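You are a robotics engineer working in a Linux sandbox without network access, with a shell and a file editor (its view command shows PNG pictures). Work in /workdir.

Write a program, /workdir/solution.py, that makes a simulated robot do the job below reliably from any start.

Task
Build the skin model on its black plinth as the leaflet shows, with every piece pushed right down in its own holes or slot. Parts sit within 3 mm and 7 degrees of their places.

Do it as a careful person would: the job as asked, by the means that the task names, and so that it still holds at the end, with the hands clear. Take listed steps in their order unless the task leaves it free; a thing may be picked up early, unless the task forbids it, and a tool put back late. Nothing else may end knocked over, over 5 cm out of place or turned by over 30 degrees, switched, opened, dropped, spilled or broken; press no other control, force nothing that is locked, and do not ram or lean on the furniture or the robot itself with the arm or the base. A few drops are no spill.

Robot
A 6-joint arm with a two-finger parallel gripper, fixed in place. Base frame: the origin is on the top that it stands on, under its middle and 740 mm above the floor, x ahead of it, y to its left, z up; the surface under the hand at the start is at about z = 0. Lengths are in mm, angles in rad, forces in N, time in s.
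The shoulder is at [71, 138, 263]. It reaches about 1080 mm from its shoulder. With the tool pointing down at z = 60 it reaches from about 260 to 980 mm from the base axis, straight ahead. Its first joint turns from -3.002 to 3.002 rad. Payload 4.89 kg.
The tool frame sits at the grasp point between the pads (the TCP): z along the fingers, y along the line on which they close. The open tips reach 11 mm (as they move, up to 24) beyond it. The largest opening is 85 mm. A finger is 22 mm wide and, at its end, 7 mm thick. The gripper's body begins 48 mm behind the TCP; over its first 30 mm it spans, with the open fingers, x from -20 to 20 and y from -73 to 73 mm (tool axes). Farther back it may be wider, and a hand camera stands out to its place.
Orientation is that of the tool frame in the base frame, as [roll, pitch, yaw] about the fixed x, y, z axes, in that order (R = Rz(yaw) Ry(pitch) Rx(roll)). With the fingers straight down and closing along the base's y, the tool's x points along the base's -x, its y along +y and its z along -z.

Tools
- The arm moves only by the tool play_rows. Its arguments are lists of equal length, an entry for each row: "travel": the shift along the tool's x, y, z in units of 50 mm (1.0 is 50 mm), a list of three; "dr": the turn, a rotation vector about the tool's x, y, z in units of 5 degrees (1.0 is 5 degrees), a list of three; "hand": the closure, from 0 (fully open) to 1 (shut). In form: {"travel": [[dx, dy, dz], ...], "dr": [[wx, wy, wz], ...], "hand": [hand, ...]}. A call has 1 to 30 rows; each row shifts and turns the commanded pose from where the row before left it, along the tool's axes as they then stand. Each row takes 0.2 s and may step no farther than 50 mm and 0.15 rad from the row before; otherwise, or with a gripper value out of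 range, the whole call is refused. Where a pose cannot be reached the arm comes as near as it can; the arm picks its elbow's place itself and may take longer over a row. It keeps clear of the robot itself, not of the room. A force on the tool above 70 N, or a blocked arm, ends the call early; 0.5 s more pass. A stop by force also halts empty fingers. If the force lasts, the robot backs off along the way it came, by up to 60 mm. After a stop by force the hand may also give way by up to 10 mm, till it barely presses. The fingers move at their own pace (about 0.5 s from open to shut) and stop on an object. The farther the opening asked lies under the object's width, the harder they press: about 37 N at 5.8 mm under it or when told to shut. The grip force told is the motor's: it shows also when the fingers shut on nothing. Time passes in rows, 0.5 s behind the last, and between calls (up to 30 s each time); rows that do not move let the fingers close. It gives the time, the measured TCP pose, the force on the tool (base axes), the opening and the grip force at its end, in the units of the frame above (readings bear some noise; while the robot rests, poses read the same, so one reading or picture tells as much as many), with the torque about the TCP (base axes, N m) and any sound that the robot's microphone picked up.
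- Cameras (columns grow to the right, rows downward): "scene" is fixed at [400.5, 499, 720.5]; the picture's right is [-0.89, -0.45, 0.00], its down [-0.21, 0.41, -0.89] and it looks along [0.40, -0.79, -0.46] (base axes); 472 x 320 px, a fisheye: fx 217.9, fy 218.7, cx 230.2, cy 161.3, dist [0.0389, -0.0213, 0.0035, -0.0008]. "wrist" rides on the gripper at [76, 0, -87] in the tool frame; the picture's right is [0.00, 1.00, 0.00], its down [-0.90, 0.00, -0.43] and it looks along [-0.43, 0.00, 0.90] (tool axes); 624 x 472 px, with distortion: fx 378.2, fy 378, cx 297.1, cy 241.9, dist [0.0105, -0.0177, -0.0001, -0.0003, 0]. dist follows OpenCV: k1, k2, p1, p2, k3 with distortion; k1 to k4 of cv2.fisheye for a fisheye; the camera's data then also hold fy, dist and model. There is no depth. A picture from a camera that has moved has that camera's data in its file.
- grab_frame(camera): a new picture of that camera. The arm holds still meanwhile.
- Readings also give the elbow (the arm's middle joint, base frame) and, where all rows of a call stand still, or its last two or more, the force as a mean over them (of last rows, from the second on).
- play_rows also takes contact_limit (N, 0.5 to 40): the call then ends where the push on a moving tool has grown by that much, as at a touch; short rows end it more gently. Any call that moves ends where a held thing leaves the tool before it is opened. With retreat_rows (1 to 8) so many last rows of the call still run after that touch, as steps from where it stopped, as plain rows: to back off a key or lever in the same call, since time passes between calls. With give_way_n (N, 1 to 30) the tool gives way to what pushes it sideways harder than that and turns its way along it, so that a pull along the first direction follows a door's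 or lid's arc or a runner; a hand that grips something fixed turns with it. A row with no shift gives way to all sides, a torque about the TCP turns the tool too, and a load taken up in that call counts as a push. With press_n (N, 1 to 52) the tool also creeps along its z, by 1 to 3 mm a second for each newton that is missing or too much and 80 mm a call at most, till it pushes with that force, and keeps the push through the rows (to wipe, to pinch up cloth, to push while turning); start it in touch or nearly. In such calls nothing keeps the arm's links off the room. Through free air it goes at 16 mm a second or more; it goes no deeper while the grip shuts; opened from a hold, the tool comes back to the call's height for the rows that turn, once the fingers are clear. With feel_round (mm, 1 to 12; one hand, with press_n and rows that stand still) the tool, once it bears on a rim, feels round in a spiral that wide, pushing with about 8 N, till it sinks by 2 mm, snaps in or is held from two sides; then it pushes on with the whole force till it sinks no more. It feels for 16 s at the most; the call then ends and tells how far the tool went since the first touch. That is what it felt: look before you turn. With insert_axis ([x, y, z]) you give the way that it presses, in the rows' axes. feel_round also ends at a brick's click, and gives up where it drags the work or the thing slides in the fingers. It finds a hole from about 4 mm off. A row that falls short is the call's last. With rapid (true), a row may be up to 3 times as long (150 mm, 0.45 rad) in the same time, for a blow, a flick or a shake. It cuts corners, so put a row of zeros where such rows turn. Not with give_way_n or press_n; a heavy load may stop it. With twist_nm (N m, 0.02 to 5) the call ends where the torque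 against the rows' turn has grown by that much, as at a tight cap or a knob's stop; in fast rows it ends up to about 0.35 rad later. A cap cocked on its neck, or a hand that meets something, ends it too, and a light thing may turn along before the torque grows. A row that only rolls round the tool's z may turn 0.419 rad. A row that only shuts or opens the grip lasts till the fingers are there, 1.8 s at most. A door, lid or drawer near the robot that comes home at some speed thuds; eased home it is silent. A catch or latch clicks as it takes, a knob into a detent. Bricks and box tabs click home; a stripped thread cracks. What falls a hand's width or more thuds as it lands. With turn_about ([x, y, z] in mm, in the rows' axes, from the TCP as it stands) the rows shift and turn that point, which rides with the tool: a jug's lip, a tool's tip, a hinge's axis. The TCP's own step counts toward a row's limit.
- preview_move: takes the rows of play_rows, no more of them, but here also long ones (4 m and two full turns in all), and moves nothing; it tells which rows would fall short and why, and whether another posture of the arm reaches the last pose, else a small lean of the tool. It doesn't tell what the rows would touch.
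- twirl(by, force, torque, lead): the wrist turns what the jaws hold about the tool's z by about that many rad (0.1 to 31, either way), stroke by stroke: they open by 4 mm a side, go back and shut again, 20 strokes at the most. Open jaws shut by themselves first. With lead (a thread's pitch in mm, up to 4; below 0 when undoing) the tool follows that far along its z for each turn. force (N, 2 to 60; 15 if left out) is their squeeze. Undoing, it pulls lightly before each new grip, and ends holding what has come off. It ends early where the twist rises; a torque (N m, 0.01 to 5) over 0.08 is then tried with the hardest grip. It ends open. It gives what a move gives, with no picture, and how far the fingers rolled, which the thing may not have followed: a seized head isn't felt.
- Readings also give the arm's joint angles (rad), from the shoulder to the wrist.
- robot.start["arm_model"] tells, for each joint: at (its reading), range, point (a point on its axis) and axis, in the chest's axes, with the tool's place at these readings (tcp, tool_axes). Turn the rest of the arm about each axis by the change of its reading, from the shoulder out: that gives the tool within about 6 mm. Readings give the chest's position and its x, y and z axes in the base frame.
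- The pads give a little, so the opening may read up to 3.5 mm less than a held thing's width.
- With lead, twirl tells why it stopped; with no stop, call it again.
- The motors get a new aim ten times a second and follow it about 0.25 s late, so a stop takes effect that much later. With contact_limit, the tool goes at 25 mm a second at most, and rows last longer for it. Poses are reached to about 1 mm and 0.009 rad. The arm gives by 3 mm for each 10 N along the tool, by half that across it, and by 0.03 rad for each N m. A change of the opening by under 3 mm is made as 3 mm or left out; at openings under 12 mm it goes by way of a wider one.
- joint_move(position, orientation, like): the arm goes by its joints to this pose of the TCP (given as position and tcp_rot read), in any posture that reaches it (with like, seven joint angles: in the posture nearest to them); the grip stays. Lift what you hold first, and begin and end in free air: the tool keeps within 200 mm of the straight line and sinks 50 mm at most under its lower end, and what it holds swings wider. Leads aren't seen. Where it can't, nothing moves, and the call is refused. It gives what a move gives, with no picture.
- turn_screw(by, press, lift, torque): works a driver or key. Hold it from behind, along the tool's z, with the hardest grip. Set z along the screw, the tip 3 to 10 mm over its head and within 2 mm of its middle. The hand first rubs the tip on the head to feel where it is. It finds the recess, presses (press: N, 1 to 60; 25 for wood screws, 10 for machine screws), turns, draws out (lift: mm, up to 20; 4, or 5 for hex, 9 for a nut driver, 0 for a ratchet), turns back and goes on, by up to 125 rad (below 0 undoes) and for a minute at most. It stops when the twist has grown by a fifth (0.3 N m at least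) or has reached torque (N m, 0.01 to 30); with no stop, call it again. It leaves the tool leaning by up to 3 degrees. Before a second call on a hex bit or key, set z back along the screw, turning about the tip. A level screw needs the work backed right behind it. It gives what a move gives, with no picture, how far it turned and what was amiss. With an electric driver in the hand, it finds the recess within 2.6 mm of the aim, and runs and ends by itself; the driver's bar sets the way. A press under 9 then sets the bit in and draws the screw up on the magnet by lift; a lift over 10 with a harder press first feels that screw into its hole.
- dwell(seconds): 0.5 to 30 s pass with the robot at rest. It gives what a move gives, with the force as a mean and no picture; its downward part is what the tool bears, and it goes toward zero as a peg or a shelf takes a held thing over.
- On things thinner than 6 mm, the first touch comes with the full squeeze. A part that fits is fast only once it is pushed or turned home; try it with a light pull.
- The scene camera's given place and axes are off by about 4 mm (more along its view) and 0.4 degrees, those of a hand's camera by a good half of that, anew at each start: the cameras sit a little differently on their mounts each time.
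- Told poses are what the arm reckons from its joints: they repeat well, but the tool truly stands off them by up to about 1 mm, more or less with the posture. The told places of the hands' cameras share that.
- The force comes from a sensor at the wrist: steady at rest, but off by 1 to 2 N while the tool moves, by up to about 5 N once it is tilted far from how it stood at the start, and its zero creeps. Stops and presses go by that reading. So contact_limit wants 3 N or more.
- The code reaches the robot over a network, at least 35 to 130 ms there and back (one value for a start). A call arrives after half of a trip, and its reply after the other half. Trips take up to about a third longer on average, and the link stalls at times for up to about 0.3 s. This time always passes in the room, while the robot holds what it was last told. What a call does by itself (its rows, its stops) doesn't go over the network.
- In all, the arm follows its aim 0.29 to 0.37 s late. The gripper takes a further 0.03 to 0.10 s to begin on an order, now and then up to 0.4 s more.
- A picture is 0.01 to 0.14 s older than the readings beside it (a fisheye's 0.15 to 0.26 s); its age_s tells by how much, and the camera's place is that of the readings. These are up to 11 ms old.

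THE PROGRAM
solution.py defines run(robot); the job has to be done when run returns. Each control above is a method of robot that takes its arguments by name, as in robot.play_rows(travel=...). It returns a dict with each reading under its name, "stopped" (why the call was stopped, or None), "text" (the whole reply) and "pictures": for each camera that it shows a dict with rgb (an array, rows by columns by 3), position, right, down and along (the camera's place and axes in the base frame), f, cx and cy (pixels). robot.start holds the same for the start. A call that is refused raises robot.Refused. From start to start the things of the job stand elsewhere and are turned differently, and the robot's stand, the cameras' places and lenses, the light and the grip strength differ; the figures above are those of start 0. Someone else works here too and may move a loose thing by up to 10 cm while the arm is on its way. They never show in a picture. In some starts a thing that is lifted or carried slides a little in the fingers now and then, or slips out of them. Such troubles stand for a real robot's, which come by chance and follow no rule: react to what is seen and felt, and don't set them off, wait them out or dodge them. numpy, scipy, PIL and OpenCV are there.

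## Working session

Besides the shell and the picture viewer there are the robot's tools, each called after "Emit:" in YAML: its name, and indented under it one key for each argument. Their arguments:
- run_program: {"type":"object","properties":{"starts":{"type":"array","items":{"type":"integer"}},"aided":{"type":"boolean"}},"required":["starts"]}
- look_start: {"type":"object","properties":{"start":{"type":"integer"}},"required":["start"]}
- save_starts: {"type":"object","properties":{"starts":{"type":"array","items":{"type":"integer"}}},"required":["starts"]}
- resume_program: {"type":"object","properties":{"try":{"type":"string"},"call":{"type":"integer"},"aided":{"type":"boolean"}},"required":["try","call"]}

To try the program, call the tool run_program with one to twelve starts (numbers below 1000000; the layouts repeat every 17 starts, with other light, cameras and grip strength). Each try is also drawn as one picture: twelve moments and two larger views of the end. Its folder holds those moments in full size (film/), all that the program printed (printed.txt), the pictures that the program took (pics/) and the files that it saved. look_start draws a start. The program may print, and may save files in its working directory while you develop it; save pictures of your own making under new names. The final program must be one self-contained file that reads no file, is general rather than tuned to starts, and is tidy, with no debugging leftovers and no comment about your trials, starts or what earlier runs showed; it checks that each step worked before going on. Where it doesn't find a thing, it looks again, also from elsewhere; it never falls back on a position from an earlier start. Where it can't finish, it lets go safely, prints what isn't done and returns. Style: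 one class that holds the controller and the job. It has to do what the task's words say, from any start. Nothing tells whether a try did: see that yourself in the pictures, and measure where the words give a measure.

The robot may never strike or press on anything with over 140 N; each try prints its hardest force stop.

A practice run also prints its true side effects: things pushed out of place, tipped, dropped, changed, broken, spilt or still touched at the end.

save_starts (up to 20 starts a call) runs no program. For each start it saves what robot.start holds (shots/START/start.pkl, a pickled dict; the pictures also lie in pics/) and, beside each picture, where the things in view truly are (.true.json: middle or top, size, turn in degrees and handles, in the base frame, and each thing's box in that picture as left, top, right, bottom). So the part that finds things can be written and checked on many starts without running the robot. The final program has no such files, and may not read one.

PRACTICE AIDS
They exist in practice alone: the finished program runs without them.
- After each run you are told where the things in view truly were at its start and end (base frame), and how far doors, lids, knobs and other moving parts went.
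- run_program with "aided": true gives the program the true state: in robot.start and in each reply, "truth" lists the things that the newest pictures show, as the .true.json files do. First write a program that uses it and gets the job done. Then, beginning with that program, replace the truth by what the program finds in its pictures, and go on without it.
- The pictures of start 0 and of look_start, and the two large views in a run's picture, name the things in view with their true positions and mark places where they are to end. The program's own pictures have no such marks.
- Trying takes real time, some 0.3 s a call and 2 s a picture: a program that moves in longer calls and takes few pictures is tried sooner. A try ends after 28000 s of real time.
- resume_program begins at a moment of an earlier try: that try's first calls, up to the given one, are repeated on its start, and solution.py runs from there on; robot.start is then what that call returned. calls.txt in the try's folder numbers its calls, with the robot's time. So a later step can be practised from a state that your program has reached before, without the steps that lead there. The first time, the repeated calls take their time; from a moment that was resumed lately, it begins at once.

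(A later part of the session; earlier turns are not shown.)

```bash
cd /workdir; ls; wc -l src/*.py; cat src/a_geometry.py src/b_shapes.py
```

```text
__pycache__
c1.py
cal3.npy
cmp.py
dev.py
ed.py
explore.py
h1.py
lay.py
lg.sh
m1.py
m2.py
m3.py
m4.py
m5.py
m6.py
mk.py
mkdev.sh
mkhook.py
mkres.py
mont.py
off.py
pics
runs
shots
skin.py
sol_013.py
solution.py
src
start0
t1.py
t10.py
t11.py
t12.py
t13.py
t14.py
t15.py
t16.py
t17.py
t18.py
t19.py
t2.py
t20.py
t21.py
t22.py
t23.py
t24.py
t25.py
t26.py
t27.py
t28.py
t3.py
t4.py
t5.py
t6.py
t7.py
t8.py
t9.py
trailer.py
v
vis0.py
   89 src/a_geometry.py
  252 src/b_shapes.py
   93 src/c_arm.py
  245 src/d_vision.py
  219 src/e_planning.py
  612 src/f_job.py
 1510 total
"""Builds the skin model on its plinth, step by step as its leaflet shows.

Every thing has a shape model that is fitted to the wrist camera's pictures. Grasps and paths are
planned round these shapes. Lengths are in mm, forces in N; a pose is a 4 x 4 matrix in the base frame.
"""
from functools import lru_cache, partial
from itertools import product
from types import SimpleNamespace as Record

import cv2
import numpy as np
from scipy.spatial.transform import Rotation

X, Y, Z = np.eye(3)
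DOWN = np.diag([-1.0, 1.0, -1.0])


# ---------------------------------------------------------------- poses

def turn(axis, degrees):
    return Rotation.from_rotvec(np.radians(degrees) * np.asarray(axis, float)).as_matrix()


def pose(position=(0, 0, 0), axes=np.eye(3)):
    result = np.eye(4)
    result[:3, :3], result[:3, 3] = axes, position
    return result


def flat(x, y, z=0.0, yaw=0.0):
    return pose((x, y, z), turn(Z, yaw))


def moved(frame, shift):
    result = frame.copy()
    result[..., :3, 3] += shift
    return result


def carry(frame, points):
    """Points given in a frame, or in a stack of frames, expressed in the parent frame."""
    points = np.asarray(points, float)
    origin = frame[..., :3, 3] if points.ndim == 1 else frame[..., None, :3, 3]
    return points @ np.swapaxes(frame[..., :3, :3], -1, -2) + origin


def inverse(frame):
    return np.linalg.inv(frame)


def twist(start, end):
    """Rotation vector, in base axes, that takes the first pose's axes to the second's."""
    return Rotation.from_matrix(end[:3, :3] @ start[:3, :3].T).as_rotvec()


def stepped(frame, shift, rotation, pivot):
    axes = Rotation.from_rotvec(rotation).as_matrix()
    return pose(axes @ (frame[:3, 3] - pivot) + pivot + shift, axes @ frame[:3, :3])


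def paced(path, step):
    """Poses at even steps along a path of poses, its first left out."""
    moves = [(b[:3, 3] - a[:3, 3], twist(a, b)) for a, b in zip(path, path[1:])]
    lengths = np.array([max(np.linalg.norm(shift) / step, np.linalg.norm(rotation) / 0.14, 1e-6)
                        for shift, rotation in moves])
    ends, poses = np.cumsum(lengths), []
    for along in np.linspace(0, ends[-1], int(np.ceil(ends[-1] - 1e-3)) + 1)[1:]:
        k = min(np.searchsorted(ends, along), len(moves) - 1)
        share = 1 - (ends[k] - along) / lengths[k]
        poses.append(stepped(path[k], share * moves[k][0], share * moves[k][1], path[k][:3, 3]))
    return poses


def unit(vectors):
    return vectors / np.maximum(np.linalg.norm(vectors, axis=-1, keepdims=True), 1e-9)


def angle_between(a, b):
    return np.degrees(np.arccos(np.clip(np.sum(unit(a) * unit(b), axis=-1), -1, 1)))


def heading(frame):
    return np.degrees(np.arctan2(frame[1, 0], frame[0, 0]))


def level(frame):
    return flat(*frame[:3, 3], heading(frame))


# ---------------------------------------------------------------- shapes
# A shape has solids (for clearance), outlines (convex point sets whose edges are sought in pictures),
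# probes (colour samples that pick it out on the table) and, if it is handled, grips.

def box(x, y, low, high, length, width, axes=np.eye(3)):
    half = np.array([length, width, high - low]) / 2
    return Record(frame=pose((x, y, (low + high) / 2), axes), half=half, round=False)


def rod(x, y, low, high, radius, axes=np.eye(3)):
    solid = box(x, y, low, high, 2 * radius, 2 * radius, axes)
    solid.round = True
    return solid


def corners(solid):
    return carry(solid.frame, np.array(list(product((-1, 1), repeat=3))) * solid.half)


def skin(solid, spacing=14.0):
    """Points spread over a solid's surface."""
    grid = np.array(list(product(*(np.linspace(-1, 1, int(2 * h / spacing) + 3) for h in solid.half))))
    grid = grid[np.abs(grid).max(1) == 1]
    if solid.round:
        grid[:, :2] /= np.maximum(np.linalg.norm(grid[:, :2], axis=1, keepdims=True), 1)
    return carry(solid.frame, grid * solid.half)


def lathe(profile, x=0.0, y=0.0, count=24):
    angles = np.linspace(0, 2 * np.pi, count, endpoint=False)
    return np.array([(x + radius * np.cos(a), y + radius * np.sin(a), z) for radius, z in profile for a in angles])


def patch(x, y, z, length, width, across=2, along=2):
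    return np.array([(x + a, y + b, z) for a in np.linspace(-length, length, along) / 2
                     for b in np.linspace(-width, width, across) / 2])


def border(z, length, width, count=6):
    points = patch(0, 0, z, length, width, count, count)
    return points[np.abs(points[:, :2] / (length / 2, width / 2)).max(1) > 0.999]


def outline(points, colour, joined=False, face=False, weight=1.0):
    """Joined outlines make up one silhouette; a face is seen only from above."""
    return Record(points=points, colour=colour, joined=joined, face=face, weight=weight)


def grip(frame, width, contact, foci, tilts, depths, shifts=(0,), cost=0.0):
    """Fingers close along a frame's y, on contact points (x, z), with their tips round one of the foci (x, z)."""
    return Record(frame=frame, width=width, contact=np.insert(np.array(contact, float), 1, 0, axis=1),
                  ways=list(product(foci, tilts, depths, shifts)), cost=cost)


def shape(kind, solids, outlines, probes, grips=(), symmetry=1, colour=None, entry=0.0):
    points = np.vstack([skin(solid) for solid in solids])
    return Record(kind=kind, small=kind in ("plug", "vessel", "hair", "tab"), solids=solids, outlines=outlines,
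                  probes=probes, grips=grips, symmetry=symmetry, colour=colour, entry=entry, points=points,
                  middle=(points.min(0) + points.max(0)) / 2, size=np.ptp(points, axis=0))


def layer(colour, length, height, holes, entry):
    outlines = [outline(patch(0, 0, height, length, 56, 2, 6), "any", face=True, weight=0.5)]
    outlines += [outline(lathe([(radius, height)], x, y), "shade", face=True) for x, y, radius in holes]
    probes = [("hole", np.array([(x, y, height) for x, y, _ in holes]), 0.6),
              (colour, patch(0, 0, height, length - 16, 36, 3, 7), 0.4),
              (colour, border(height, length + 24, 80), -0.2)]
    contact = list(product(np.arange(-70, 41, 2), np.arange(1, height, 2)))
    balance = (holes[0][0] + holes[1][0]) / 4
    grips = [grip(flat(0, 0, 0, yaw), 56, [(sign * x, z) for x, z in contact], [(sign * (balance + offset), height)],
                  range(-60, 61, 10), (5, 8, 11, 16, 22), cost=(offset / 20) ** 2)
             for yaw, sign in ((0, 1), (180, -1)) for offset in (0, -10, 10, 20, 32)]
    return shape("layer", [box(0, 0, 0, height, length, 56)], outlines, probes, grips, 1, colour, entry)


def blob_probes(colour, ring):
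    return [(colour, lathe([(4, 0)], count=6), 1.0), (colour, lathe([(ring, 0)], count=12), -0.8)]


def plug(colour, profile):
    """A round piece on a single peg."""
    top, radius = profile[-1][1], max(r for r, _ in profile)
    waist = [z for r, z in profile if r == radius]
    outlines = [outline(lathe(profile), colour, True), outline(lathe([(2.9, 0), (3.8, 1), (3.8, 12)]), colour, True)]
    spine = np.arange(waist[0], waist[-1] + 0.1, 0.5)
    foci = [(0, z) for z in np.linspace(waist[0] + 2, waist[-1] - 2, 2 if top < 30 else 3)]
    grips = [grip(pose(), 2 * radius, [(0, z) for z in spine], foci, range(-180, 180, 15), (2, 5, 8, 12), (-6, 0, 6))]
    return shape("plug", [rod(0, 0, 12, top, radius), rod(0, 0, 0, 12, 3.8)], outlines, blob_probes(colour, 32),
                 grips, 24, colour, 12.0)


def vessel(colour):
    lying = turn(X, 90)
    rail = box(0, 0, 12, 16, 10, 44)
    outlines = [outline(carry(pose((0, 0, 21.5), lying), lathe([(7.5, -27), (7.5, 27)])), colour, True),
                outline(corners(rail), colour, True)]
    outlines += [outline(lathe([(2, 0), (2.5, 1), (2.5, 12)], 0, y), colour, True) for y in (-14, 14)]
    solids = [rod(0, 0, -5.5, 48.5, 7.5, lying), rail, rod(0, -14, 0, 12, 2.6), rod(0, 14, 0, 12, 2.6)]
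    grips = [grip(pose(), 54, lathe([(6, 0)])[:, :2] + (0, 21.5), [(0, 21.5)], range(-180, 180, 10), (-2, 1, 4, 7),
                  (-5, 0, 5)),
             grip(flat(0, 0, 0, 90), 15, [(x, 21.5) for x in range(-26, 27)], [(x, 21.5) for x in (-10, 0, 10)],
                  range(-45, 46, 15), (3, 6), cost=4.0)]
    return shape("vessel", solids, outlines, blob_probes(colour, 45), grips, 2, colour, 12.0)


def hair():
    outlines = [outline(lathe([(2.5, 0), (4, 3), (4, 86), (2.8, 96), (0.8, 106)]), "hair", True)]
    grips = [grip(pose(), 8, [(0, z) for z in range(56, 87)], [(0, 76)], range(-90, 91, 15), (2, 6, 11, 16),
                  (-8, -4, 0, 4, 8))]
    return shape("hair", [rod(0, 0, 0, 106, 4)], outlines, blob_probes("hair", 70), grips, 24, "hair", 54.0)


def tab(colour):
    solids = [box(0, 0, 15, 36, 46, 6), box(0, 0, 0, 15, 16, 6)]
    grips = [grip(flat(0, 0, 0, 90), 46, list(product((-2, 2), range(16, 36))), [(0, 27)], range(-90, 91, 10), (-3, 0, 3, 6, 9),
                  (-5, 0, 5)),
             grip(pose(), 6, list(product(range(-22, 23, 2), range(16, 36, 2))), [(0, 27)], range(-60, 61, 15), (2, 8),
                  cost=2.0)]
    return shape("tab", solids, [outline(corners(solid), colour, True) for solid in solids],
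                 blob_probes(colour, 40), grips, 2, colour, 12.0)


PLINTH_TOP, SLOT_TOP, POST_TOP = 18.0, 30.0, 99.0
SLOTS, SLOT_ROW = (-78.0, 12.0, 90.0), -45.0
POSTS, POST_ROW = (-113.0, -41.0), 35.0


def plinth():
    slab = box(0, 0, 0, PLINTH_TOP, 280, 125)
    solids = [slab] + [rod(x, POST_ROW, PLINTH_TOP, POST_TOP, 3.8) for x in POSTS]
    solids += [box(x, SLOT_ROW, PLINTH_TOP, SLOT_TOP, 26, 16) for x in SLOTS]
    outlines = [outline(corners(box(0, 0, -2, PLINTH_TOP - 1.5, 279, 124.2)), "shade", weight=0.4)]
    for x in SLOTS:
        outlines += [outline(patch(x, SLOT_ROW, SLOT_TOP, 25.8, 16), "light", face=True),
                     outline(patch(x, SLOT_ROW, SLOT_TOP, 17, 6.9), "shade", face=True)]
    probes = [("grey", patch(0, 10, 12, 260, 85, 4, 8), 0.4), ("grey", patch(0, -45, 12, 260, 24, 2, 4), 0.2),
              ("grey", border(12, 305, 150), -0.4), ("glint", np.array([(x, SLOT_ROW, SLOT_TOP) for x in SLOTS]), 0.4)]
    return shape("plinth", solids, outlines, probes)


def tray_solids(length, width):
    solids = [box(0, 0, 0, 4, length, width)]
    solids += [box(0, side * (width / 2 - 2), 0, 14, length, 4) for side in (-1, 1)]
    return solids + [box(side * (length / 2 - 2), 0, 0, 14, 4, width) for side in (-1, 1)]


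def tray_outline(length, width, colour):
    rim = [lathe([(10, 2), (10, 13)], x, y, 12) for x, y, _ in patch(0, 0, 0, length - 21, width - 21)]
    return outline(np.vstack(rim), colour)


HAIR_RACK, TAB_RACK = [(x, 75, 4) for x in (-70, -35, 0)], [(x, 32, 4) for x in (-70, -5, 60)]


def parts_tray():
    racks = [box(0, -15, 4, 18, 180, 36), box(58.5, -72, 4, 18.5, 75, 56), box(-35, 75, 4, 36, 110, 30)]
    solids = tray_solids(220, 220) + racks + [box(x, y, 4, 15, 27, 16.5) for x, y, _ in TAB_RACK]
    outlines = [tray_outline(220, 220, "teal")] + [outline(corners(rack), "grey") for rack in racks]
    probes = [("teal", patch(-45, -70, 10, 90, 50, 3, 4), 0.4), ("teal", patch(65, 78, 10, 60, 36, 2, 3), 0.3),
              ("teal", border(10, 208, 208), 0.3), ("teal", border(10, 250, 250), -0.4),
              ("teal", np.vstack([patch(0, -15, 18, 160, 16, 2, 5), patch(58, -72, 18, 50, 36)]), -0.4)]
    return shape("tray", solids, outlines, probes)


def layer_tray():
    probes = [("grey", border(10, 268, 238, 9), 1.0), ("grey", border(10, 304, 274, 9), -1.0)]
    return shape("tray", tray_solids(280, 250), [tray_outline(280, 250, "grey")], probes)


def leaflet():
    board = box(0, -19.5, -20, 285, 420, 4, turn(X, -29.7))
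    solids = [board, box(0, 10, 0, 4, 420, 175)]
    solids += [box(x, y, 0, top, 4, 40) for x in (-126, 126) for y, top in ((-20, 130), (20, 160), (65, 120))]
    probes = [("white", carry(board.frame, patch(0, 0, h, 390, 0, 1, 9)), 0.25) for h in (-138, -50, 50, 138)]
    probes += [("white", patch(0, -115, 0, 390, 0, 1, 9), -0.4)]
    probes += [("white", carry(board.frame, patch(0, 0, h, 460, 0, 1, 2)), -0.2) for h in (-138, 0, 138)]
    grips = [grip(board.frame @ flat(0, 0, 0, yaw), 4, list(product(range(-99, 100, 3), range(110, 152, 3))),
                  [(x, 152.5) for x in (0, -40, 40, -80, 80)], (0, -20, 20), (22,)) for yaw in (0, 180)]
    return shape("leaflet", solids, [outline(corners(board), "white")], probes, grips)


def catalogue():
    """The shape of each thing, by name."""
    def holes(middle, *rows):
        return [(x - middle, y, radius) for xs, y, radius in rows for x in xs]

    posts, hairs = (POSTS, 14, 4.2), ((-105, -78, -51), -13, 4.6)
    shapes = {
        "leaflet": leaflet(), "plinth": plinth(), "parts tray": parts_tray(), "layer tray": layer_tray(),
        "fat layer": layer("yellow", 250, 30, holes(0, posts, ((75, 108), 14, 3.1), ((75, 108), -14, 3.1)), 81.0),
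        "dermis layer": layer("pink", 175, 40, holes(-37.5, posts, hairs, ((-7, 35), -13, 4.1), ((14,), 11, 4.1)), 51.0),
        "epidermis layer": layer("beige", 95, 14, holes(-77.5, posts, hairs, ((-77,), 14, 4.1)), 11.0),
        "artery": vessel("red"), "vein": vessel("blue"),
        "nerve ending": plug("green", [(8.4, 12), (8.4, 34), (7.3, 36.6), (5, 38.4), (1, 39)]),
        "oil gland": plug("orange", [(6, 12), (8.2, 14.5), (8.2, 33.3), (6.5, 35.8), (3, 36)]),
        "sweat gland": plug("purple", [(8.1, 12.5), (8.1, 33.2), (6, 36), (2.5, 38)]),
        "mole": plug("brown", [(8.5, 12), (8.5, 20.5), (7.3, 23), (4, 24.6), (1, 25)]),
        "epidermis tab": tab("beige"), "dermis tab": tab("pink"), "fat tab": tab("yellow")}
    return shapes | dict.fromkeys(STEPS[5], hair())


# The leaflet's steps. Each piece has a carrier, and the place of its foot in the carrier's frame.
STEPS = [
    {"fat layer": ("plinth", (0, POST_ROW - 14, PLINTH_TOP))},
    {"dermis layer": ("plinth", (-37.5, POST_ROW - 14, PLINTH_TOP + 30))},
    {"epidermis layer": ("plinth", (-77.5, POST_ROW - 14, PLINTH_TOP + 70))},
    {"artery": ("fat layer", (75, 0, 18)), "vein": ("fat layer", (108, 0, 18))},
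    {"mole": ("epidermis layer", (0.5, 14, 2)), "oil gland": ("dermis layer", (30.5, -13, 28)),
     "nerve ending": ("dermis layer", (51.5, 11, 28)), "sweat gland": ("dermis layer", (72.5, -13, 28))},
    {"first hair": ("epidermis layer", (-27.5, -13, -40)), "second hair": ("epidermis layer", (-0.5, -13, -40)),
     "third hair": ("epidermis layer", (26.5, -13, -40))},
    {name: ("plinth", (x, SLOT_ROW, PLINTH_TOP)) for name, x in zip(("epidermis tab", "dermis tab", "fat tab"), SLOTS)}]
SEATS = {name: seat for step in STEPS for name, seat in step.items()}


def solids_at(form, frame):
    return [Record(frame=frame @ solid.frame, half=solid.half, round=solid.round) for solid in form.solids]


def clearance(points, radii, solids, limit=30.0):
    """Distance, up to limit, from each sphere to the nearest solid."""
    cloud = points.reshape(-1, 3).astype(np.float32)
    reach = limit + np.max(radii)
    distance = np.full(len(cloud), reach, np.float32)
    low, high = cloud.min(0) - reach, cloud.max(0) + reach
    for solid in solids:
        centre, axes = solid.frame[:3, 3].astype(np.float32), solid.frame[:3, :3].astype(np.float32)
        extent = np.abs(axes) @ solid.half
        if np.any(centre + extent < low) or np.any(centre - extent > high):
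            continue
        x, y, z = np.abs(axes.T @ (cloud - centre).T)
        half = solid.half.astype(np.float32)
        excess = [np.hypot(x, y) - half[0], z - half[2]] if solid.round else [x - half[0], y - half[1], z - half[2]]
        outside = np.sqrt(sum(np.maximum(e, 0) ** 2 for e in excess))
        distance = np.minimum(distance, outside + np.minimum(np.maximum.reduce(excess), 0))
    return np.minimum(distance.reshape(points.shape[:-1]) - radii, limit)


def in_sight(eyes, points, solids):
    """Whether the line from each point to its eye passes all solids, taken as boxes."""
    eyes, points = np.broadcast_arrays(eyes, points)
    if not solids or not points.size:
        return np.ones(points.shape[:-1], bool)
    frames, half = inverse(np.array([s.frame for s in solids])), np.array([s.half for s in solids])[:, None]
    start = carry(frames, points.reshape(-1, 3))
    way = carry(frames, eyes.reshape(-1, 3)) - start
    way = np.where(np.abs(way) < 1e-6, 1e-6, way)
    a, b = (-half - start) / way, (half - start) / way
    enter, leave = np.minimum(a, b).max(-1), np.maximum(a, b).min(-1)
    return ~np.any((enter < leave) & (leave > 0.01) & (enter < 1), 0).reshape(points.shape[:-1])
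```

```bash
cd /workdir; cat src/c_arm.py
```

```text
# ---------------------------------------------------------------- the arm

ROOT = np.array([60.0, 0.0, 263.0])
SIDE, UPPER, FORE, WRIST, HAND = 135.0, 425.0, 392.0, 100.0, 242.0
JOINT_LOW = np.array([-1.8, -1.5, 0.22, -1.05, 0.35, -2.98])
JOINT_HIGH = np.array([2.0, 1.85, 2.75, 4.65, 2.8, 2.98])
OPEN = 85.0
CAMERA_PLACE = np.array([76.0, 0.0, -87.0])
SHOULDER = rod(0, 105, -105, 105, 60, turn(X, 90))


def spare_travel(joints):
    """How far the joints are from their ends, and the upper arm from leaning back into the robot's body."""
    leaning = joints[..., 1] - np.interp(joints[..., 0], (0.2, 0.45, 1.2, 2.0), (-1.0, -0.38, -0.25, 0.02))
    return np.minimum(np.minimum(joints - JOINT_LOW, JOINT_HIGH - joints).min(-1), 3 * leaning)


def joints_for(tools):
    """Joint angles (elbow up) for a stack of tool poses, and whether each is reached."""
    x, z = tools[..., :3, 0], tools[..., :3, 2]
    centre = tools[..., :3, 3] - HAND * z - ROOT
    radius = np.maximum(np.hypot(centre[..., 0], centre[..., 1]), SIDE)
    base = np.arctan2(centre[..., 1], centre[..., 0]) - np.arcsin(SIDE / radius)
    out = np.stack([np.cos(base), np.sin(base), 0 * base], -1)
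    side = np.cross(Z, out)
    back = unit(np.cross(side, z))
    wrist = centre + WRIST * back
    ahead, up = np.sum(wrist * out, -1), wrist[..., 2]
    elbow = np.arccos(np.clip((ahead ** 2 + up ** 2 - UPPER ** 2 - FORE ** 2) / (2 * UPPER * FORE), -1, 1))
    shoulder = np.arctan2(ahead, up) - np.arctan2(FORE * np.sin(elbow), UPPER + FORE * np.cos(elbow))
    pitch = shoulder + elbow - np.arctan2(back[..., 2], -np.sum(back * out, -1))
    lean = np.arccos(np.clip(np.sum(side * z, -1), -1, 1))
    roll = np.arctan2(np.sum(np.cross(back, x) * z, -1), np.sum(back * x, -1))
    joints = np.stack([base, shoulder, elbow, (pitch + 1.35) % (2 * np.pi) - 1.35, lean, roll], -1)
    return joints, (spare_travel(joints) > 0) & (radius > SIDE + 60)


def arm_at(joints):
    """Tool poses, and spheres (centres, radii) round the links, for a stack of joint angles."""
    base, shoulder, elbow, pitch, lean, roll = (joints[:, k, None] for k in range(6))
    out = np.cos(base) * X + np.sin(base) * Y
    side = np.cross(Z, out)
    bend = ROOT + UPPER * (np.sin(shoulder) * out + np.cos(shoulder) * Z)
    wrist = bend + FORE * (np.sin(shoulder + elbow) * out + np.cos(shoulder + elbow) * Z)
    back = -np.cos(shoulder + elbow - pitch) * out + np.sin(shoulder + elbow - pitch) * Z
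    centre = wrist + SIDE * side - WRIST * back
    z = np.cos(lean) * side + np.sin(lean) * np.cross(back, side)
    x = np.cos(roll) * back + np.sin(roll) * np.cross(z, back)
    tools = np.tile(np.eye(4), (len(joints), 1, 1))
    tools[:, :3] = np.stack([x, np.cross(z, x), z, centre + HAND * z], -1)
    links = [(ROOT + (bend - ROOT) / 5 + SIDE * side, bend + SIDE * side, 10, 52),
             (bend - 10 * side, bend + 160 * side, 4, 62), (bend, wrist, 10, 46),
             (wrist - 25 * side, wrist + 100 * side, 4, 45), (centre + 125 * back, centre, 4, 45),
             (centre - 25 * z, centre + 115 * z, 6, 42)]
    centres = np.stack([a + (b - a) * k / (count - 1) for a, b, count, _ in links for k in range(count)], 1)
    return tools, centres, np.array([radius for _, _, count, radius in links for _ in range(count)], float)


def tip_reach(gap):
    """How far the finger tips stand beyond the TCP at an opening."""
    return np.sqrt(57.15 ** 2 - (gap / 2 - 6) ** 2) - 32.3


@lru_cache(64)
def hand_spheres(gap):
    """Spheres (centres, radii) in the tool frame round the fingers, their links, the body and the camera."""
    pad, tip = gap / 2, tip_reach(gap)
    finger = [(x, pad + y, tip - z, 1) for x in (-10, -5, 0, 5, 10) for y in (1, 6) for z in (1, 5)]
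    finger += [(x, pad + 3.5, tip - z, 3.5) for x in (-7.5, 7.5) for z in range(9, 38, 5)]
    finger += [(x, pad + 6, tip - z, 6) for x in (-3.5, 3.5) for z in range(14, 40, 6)]
    knee = np.array([pad + 24.5, tip - 50])
    knuckle = np.array([55 + 9 * gap / OPEN, -65 - 20 * (gap / OPEN) ** 2])
    hinge = np.array([pad + 7.5, tip - 44])
    for a, b, count, half_width, radius in ((hinge, knee, 3, 7, 7.5), (knee, knuckle, 6, 7, 9),
                                           (hinge, np.array([13, -77]), 4, 12, 7.5)):
        finger += [(x, *(a + (b - a) * k / (count - 1)), radius)
                   for k in range(count) for x in (-half_width, half_width)]
    finger += [(0, 12, -68, 21), (0, 32, -82, 21)]
    body = [(0, 0, -122, 41), (-45, 10, -92, 19), (-45, -10, -92, 19), (-45, 0, -110, 21),
            (48, 0, -116, 12), (80, 8, -99, 21), (80, -8, -99, 21)]
    spheres = np.vstack([finger, np.array(finger) * (1, -1, 1, 1), body])
    return spheres[:, :3], spheres[:, 3]


def hand_outline(gap):
    """Convex blocks, in the tool frame, that cover the fingers as the wrist camera sees them."""
    pad, tip = gap / 2, tip_reach(gap)
    profiles = [(10, [(pad, tip - 1), (pad + 6, tip - 1), (pad + 12, tip - 10), (pad + 12, tip - 45), (pad, tip - 45)]),
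                (15, [(pad + 1, tip - 38), (pad + 30, tip - 42), (75, -75), (pad + 1, -75)])]
    return [np.array([(x, sign * y, z) for x in (-half, half) for y, z in profile])
            for half, profile in profiles for sign in (1, -1)]
```

```bash
cd /workdir; cat src/d_vision.py
```

```text
# ---------------------------------------------------------------- pictures

# Hue (degrees), saturation and value ranges of the materials.
COLOURS = {
    "red": ((-9, 10), (0.5, 2), (0.25, 2)), "blue": ((207, 252), (0.4, 2), (0.1, 2)),
    "green": ((85, 145), (0.35, 2), (0.08, 2)), "purple": ((248, 300), (0.33, 2), (0.1, 2)),
    "orange": ((16, 44), (0.66, 2), (0.35, 2)), "brown": ((0, 27), (0.33, 2), (0.05, 0.68)),
    "hair": ((0, 32), (0.4, 2), (0.04, 0.48)), "teal": ((170, 198), (0.35, 2), (0.15, 2)),
    "yellow": ((46, 68), (0.26, 2), (0.3, 2)), "pink": ((-35, 9), (0.08, 0.65), (0.35, 2)),
    "beige": ((17, 52), (0.07, 0.62), (0.33, 2)),
    "white": ((-360, 360), (-1, 0.2), (0.45, 2)), "grey": ((-360, 360), (-1, 0.27), (-1, 0.72))}
GLARING = {"beige": ((25, 72), (0, 0.22), (0.88, 2)), "pink": ((-75, 12), (0, 0.2), (0.88, 2))}


def make_view(picture, tool, gap, mount):
    """A wrist picture with its camera; mount corrects the camera's told place."""
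    rgb = cv2.GaussianBlur(np.asarray(picture["rgb"], np.float32) / 255, (0, 0), 0.7)
    axes = Rotation.from_matrix(np.array([picture[key] for key in ("right", "down", "along")]).T).as_matrix()
    told = pose(picture["position"], axes)
    return Record(rgb=rgb, told=told, camera=told @ mount, tool=tool, gap=gap, maps={}, load=[],
                  focal=np.array([picture["f"], picture["fy"]]), centre=np.array([picture["cx"], picture["cy"]]),
                  radial=np.array(picture["dist"], float)[:2])


def project(view, points):
    """Pixels of points in the base frame; those behind or far beside the camera land outside the picture."""
    local = (points - view.camera[:3, 3]) @ view.camera[:3, :3]
    plane = local[..., :2] / np.maximum(local[..., 2:], 1.0)
    square = np.minimum(np.sum(plane ** 2, -1, keepdims=True), 1.5)
    return view.centre + view.focal * plane * (1 + view.radial[0] * square + view.radial[1] * square ** 2)


def sample(image, pixels):
    pixels = np.clip(pixels, -9, 9999).astype(np.float32)
    return cv2.remap(image, pixels[..., 0], pixels[..., 1], cv2.INTER_LINEAR)


def membership(hsv, ranges):
    middle = sum(ranges[0]) / 2
    channels = ((hsv[..., 0] - middle + 180) % 360 - 180 + middle, hsv[..., 1], hsv[..., 2])
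    return np.prod([np.clip(np.minimum(channel - low, high - channel) / soft + 0.5, 0, 1)
                    for channel, (low, high), soft in zip(channels, ranges, (8, 0.12, 0.06))], 0)


def colour_map(view, colour):
    """How much each pixel looks like a material, from 0 to 1."""
    if colour not in view.maps:
        red = view.rgb[..., 0]
        if colour in ("light", "shade"):
            result = red if colour == "light" else 1 - red
        elif colour in ("hole", "glint"):
            kind = cv2.MORPH_BLACKHAT if colour == "hole" else cv2.MORPH_TOPHAT
            spots = np.clip(cv2.morphologyEx(red, kind, np.ones((19, 19))) / 0.4, 0, 1)
            result = cv2.dilate(spots, np.ones((5, 5)))
        else:
            hsv = cv2.cvtColor(view.rgb, cv2.COLOR_RGB2HSV)
            result = np.max([membership(hsv, table[colour]) for table in (COLOURS, GLARING) if colour in table], 0)
        view.maps[colour] = np.ascontiguousarray(result, np.float32)
    return view.maps[colour]


def blank_out(mask, view, points, margin):
    hull = cv2.convexHull(np.clip(project(view, points), -9999, 9999).astype(np.int32))
    cv2.fillConvexPoly(mask, hull, 0)
    cv2.polylines(mask, [hull], True, 0, 2 * margin + 1)


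def open_map(view):
    """1 where the picture shows the room, 0 on the fingers and at its edge."""
    if "open" not in view.maps:
        mask = np.zeros(view.rgb.shape[:2], np.float32)
        mask[5:-5, 5:-5] = 1
        for block in hand_outline(view.gap):
            blank_out(mask, view, carry(view.tool, block), 10 if np.allclose(view.camera, view.told) else 3)
        view.maps["open"] = mask
    return view.maps["open"]


def edge_points(view, form, frame, blockers):
    """Points on the shape's visible outlines, with their outward picture normals and outline numbers."""
    eye, found, hulls = view.camera[:3, 3], [], {}
    for number, part in enumerate(form.outlines):
        points = carry(frame, part.points)
        depth = (points - eye) @ view.camera[:3, 2]
        if depth.max() < 30 or (part.face and unit(eye - points[0]) @ frame[:3, 2] < 0.25):
            continue
        points = points[depth > 10]
        pixels = project(view, points)
        ring = cv2.convexHull(pixels.astype(np.float32), clockwise=False, returnPoints=False).ravel()
        if len(ring) < 3:
            continue
        following = np.roll(ring, -1)
        sides = pixels[following] - pixels[ring]
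        lengths = np.maximum(np.linalg.norm(sides, axis=1), 1e-6)
        normals = sides[:, ::-1] * (1, -1) / lengths[:, None]
        ends = np.cumsum(lengths)
        count = int(np.clip(ends[-1] / 3, 10, 90) * np.clip(ends[-1] / 900, 1, 8))
        along = (np.arange(count) + 0.5) * ends[-1] / count
        side = np.searchsorted(ends, along)
        share = (1 - (ends[side] - along) / lengths[side])[:, None]
        near, far = (1 - share) / depth[depth > 10][ring[side], None], share / depth[depth > 10][following[side], None]
        found.append(((points[ring[side]] * near + points[following[side]] * far) / (near + far), normals[side],
                      np.full(count, number)))
        if part.joined:
            hulls[number] = (normals, np.sum(normals * pixels[ring], 1))
    if not found:
        return np.zeros((0, 3)), np.zeros((0, 2)), np.zeros(0, int)
    points, normals, numbers = (np.concatenate(column) for column in zip(*found))
    pixels = project(view, points)
    keep = sample(open_map(view), pixels[None])[0] > 0.99
    for number, (planes, offsets) in hulls.items():
        keep &= (numbers == number) | ((pixels @ planes.T - offsets).max(1) > 1.5)
    keep[keep] = in_sight(eye, points[keep], blockers + view.load)
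    return points[keep], normals[keep], numbers[keep]


def edge_offsets(view, form, pixels, normals, numbers, reach):
    """How far along each normal the shape's edge lies in the picture, and whether one was found."""
    steps = np.arange(-reach - 2.5, reach + 2.6, 0.5)
    tracks = pixels[:, None] + normals[:, None] * steps[:, None]
    profile = sample(view.rgb, tracks)
    slope = np.linalg.norm(profile[:, 2:] - profile[:, :-2], axis=-1)
    member = np.zeros(tracks.shape[:2], np.float32)
    colours = np.array([part.colour for part in form.outlines])[numbers]
    for colour in set(colours) - {"any"}:
        member[colours == colour] = sample(colour_map(view, colour), tracks[colours == colour])
    if form.kind in ("plug", "vessel", "hair"):
        member = np.maximum(member, np.clip(1.1 - 5 * profile.max(-1), 0, 0.5))
    contrast = (member[:, :-10] + member[:, 2:-8] - member[:, 8:-2] - member[:, 10:]) / 2
    contrast[colours == "any"] = np.linalg.norm(profile[:, 2:-8] - profile[:, 8:-2], axis=-1)[colours == "any"]
    middle = slope[:, 4:-4]
    peak = (middle >= slope[:, 3:-5]) & (middle >= slope[:, 5:-3]) & (middle > 0.02) & (contrast > 0.12)
    peak &= sample(open_map(view), tracks[:, 5:-5]) > 0.99
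    score = peak * np.sqrt(middle) * contrast / (1 + (steps[5:-5] / reach) ** 2)
    rows, best = np.arange(len(pixels)), score.argmax(1)
    before, at, after = (slope[rows, best + 4 + k] for k in (-1, 0, 1))
    fine = 0.25 * (after - before) / np.maximum(2 * at - before - after, 1e-6)
    return steps[best + 5] + np.clip(fine, -0.3, 0.3), score.max(1) > 0


def edge_equations(view, form, frame, blockers, reach):
    """Weighted rows for a small move of the shape and of the camera, and counts of matched and visible edge."""
    points, normals, numbers = edge_points(view, form, frame, blockers)
    if len(points) < 6:
        return np.zeros((0, 6)), np.zeros((0, 6)), np.zeros(0), 0.0, 0.0
    offsets, found = edge_offsets(view, form, project(view, points), normals, numbers, reach)
    local = (points - view.camera[:3, 3]) @ view.camera[:3, :3]
    pull = np.c_[normals, -np.sum(normals * local[:, :2], 1) / local[:, 2]] * view.focal[0] / local[:, 2:]
    world = pull @ view.camera[:3, :3].T
    by_shape = np.c_[world, np.cross(points - carry(frame, form.middle), world)]
    by_camera = -np.c_[pull, np.cross(local, pull)]
    weight = np.array([part.weight for part in form.outlines])[numbers]
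    root = np.sqrt(found * weight / (1 + (offsets / (0.3 * reach)) ** 2) / (0.25 + len(points) / 150))
    matched = np.sum(found / (1 + (offsets / np.hypot(1.2, 0.5 * view.focal[0] / local[:, 2])) ** 4))
    return by_shape * root[:, None], by_camera * root[:, None], offsets * root, matched, float(len(points))


def prior_equations(form, frame, expected, spread, axes):
    """Rows that hold a pose near the expected one; spread is in mm and degrees, along and about axes."""
    rows = np.kron(np.eye(2), axes.T) / np.r_[spread[:3], np.radians(spread[3:])][:, None]
    return rows, rows @ np.r_[carry(expected, form.middle) - carry(frame, form.middle), twist(frame, expected)]


def fit(form, frame, views, blockers, spread, reaches=(8, 5, 3, 2, 2), axes=np.eye(3), expected=None):
    """Fits a shape's pose to the pictures. Gives the pose, the share of its edge that matches, and how much is seen."""
    expected = frame if expected is None else expected
    for reach in reaches:
        rows, values = prior_equations(form, frame, expected, spread, axes)
        edges = [edge_equations(view, form, frame, blockers, reach) for view in views]
        rows, values = np.vstack([rows] + [e[0] for e in edges]), np.concatenate([values] + [e[2] for e in edges])
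        step = np.linalg.solve(rows.T @ rows, rows.T @ values)
        frame = stepped(frame, step[:3], step[3:], carry(frame, form.middle))
    seen = sum(e[4] for e in edges)
    return Record(pose=frame, match=sum(e[3] for e in edges) / max(seen, 1), seen=seen,
                  matches=[e[3] / max(e[4], 1) for e in edges], counts=[e[4] for e in edges])


def table_map(views, colour, grid, covers):
    """Mean colour membership, over the views that show them, of a grid of points."""
    total, count = np.zeros(grid.shape[:2], np.float32), np.zeros(grid.shape[:2], np.float32)
    for view in views:
        mask = open_map(view).copy()
        for points in covers:
            if np.min((points - view.camera[:3, 3]) @ view.camera[:3, 2]) > -100:
                blank_out(mask, view, points, 4)
        pixels = project(view, grid)
        shown = sample(mask, pixels)
        total += shown * sample(colour_map(view, colour), pixels)
        count += shown
    return total / np.maximum(count, 0.8)


def spot(form, views, centre, radius, covers, floors, count):
    """Best places (score, pose) for a shape's probes on the table within a square round centre."""
    cell = 2.5 if form.small else 4.0
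    pad = int(max(np.linalg.norm(points[:, :2], axis=1).max() for _, points, _ in form.probes) / cell) + 2
    size = 2 * int(radius / cell) + 1
    ticks = (np.arange(size + 2 * pad) - size // 2 - pad) * cell
    grid = np.stack(np.meshgrid(centre[0] + ticks, centre[1] + ticks, [0.0], indexing="ij"), -1)[:, :, 0]
    options = list(product(floors, [0] if form.small else range(0, 360, 5)))
    maps, best, choice = {}, np.full((size, size), -9, np.float32), np.zeros((size, size), int)
    for number, (z, yaw) in enumerate(options):
        score = np.zeros_like(best)
        for colour, points, weight in form.probes:
            key = (colour, z + points[0, 2])
            if key not in maps:
                maps[key] = table_map(views, colour, grid + key[1] * Z, covers)
            cells = np.rint((points @ turn(Z, yaw).T)[:, :2] / cell).astype(int) + pad
            score += sum(maps[key][i:i + size, j:j + size] for i, j in cells) * np.float32(weight / len(points))
        choice[score > best] = number
        best = np.maximum(best, score)
    places = []
    for _ in range(count):
        i, j = np.unravel_index(best.argmax(), best.shape)
        z, yaw = options[choice[i, j]]
        places.append((float(best[i, j]), flat(*grid[i + pad, j + pad, :2], z, yaw)))
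        cv2.circle(best, (int(j), int(i)), int(35 / cell), -9, -1)
    return places


def blob_middle(form, views, middle, covers):
    """The middle of the volume near a point that has the shape's colour in the pictures."""
    reach = form.size.max() / 2 + 8
    ticks = np.linspace(-reach, reach, 27)
    ball = np.stack(np.meshgrid(ticks, ticks, ticks), -1).reshape(27, -1, 3)
    for _ in range(3):
        share = table_map(views, form.colour, middle + ball, covers)
        share *= (np.linalg.norm(ball, axis=-1) < reach) & (ball[..., 2] + middle[2] > 0)
        weights = np.maximum(share - 0.72 * share.max(), 1e-9)
        middle = middle + np.tensordot(weights, ball, 2) / weights.sum()
    return middle


RESTS = {"plug": (0, 90, 180), "vessel": (0, 81), "hair": (90,), "tab": (90,), "layer": (0, 90, -90, 180)}


def resting_axes(form):
    """Ways in which a small piece may stand, lean or lie."""
    if form.kind == "vessel":
        return [turn(Z, yaw) @ turn(Y, tilt) for tilt in (0, 35, -35, 81, -81, 120, -120) for yaw in range(0, 180, 30)]
    tilts = {"plug": (35, 90, 140), "hair": (90, 70), "tab": (0, 90)}[form.kind]
    leaning = [turn(Z, yaw) @ turn(X, tilt) for tilt in tilts for yaw in range(0, 360, 15 if form.kind == "hair" else 30)]
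    return leaning + [turn(X, tilt) for tilt in (0, 180) if form.kind == "plug"]
```

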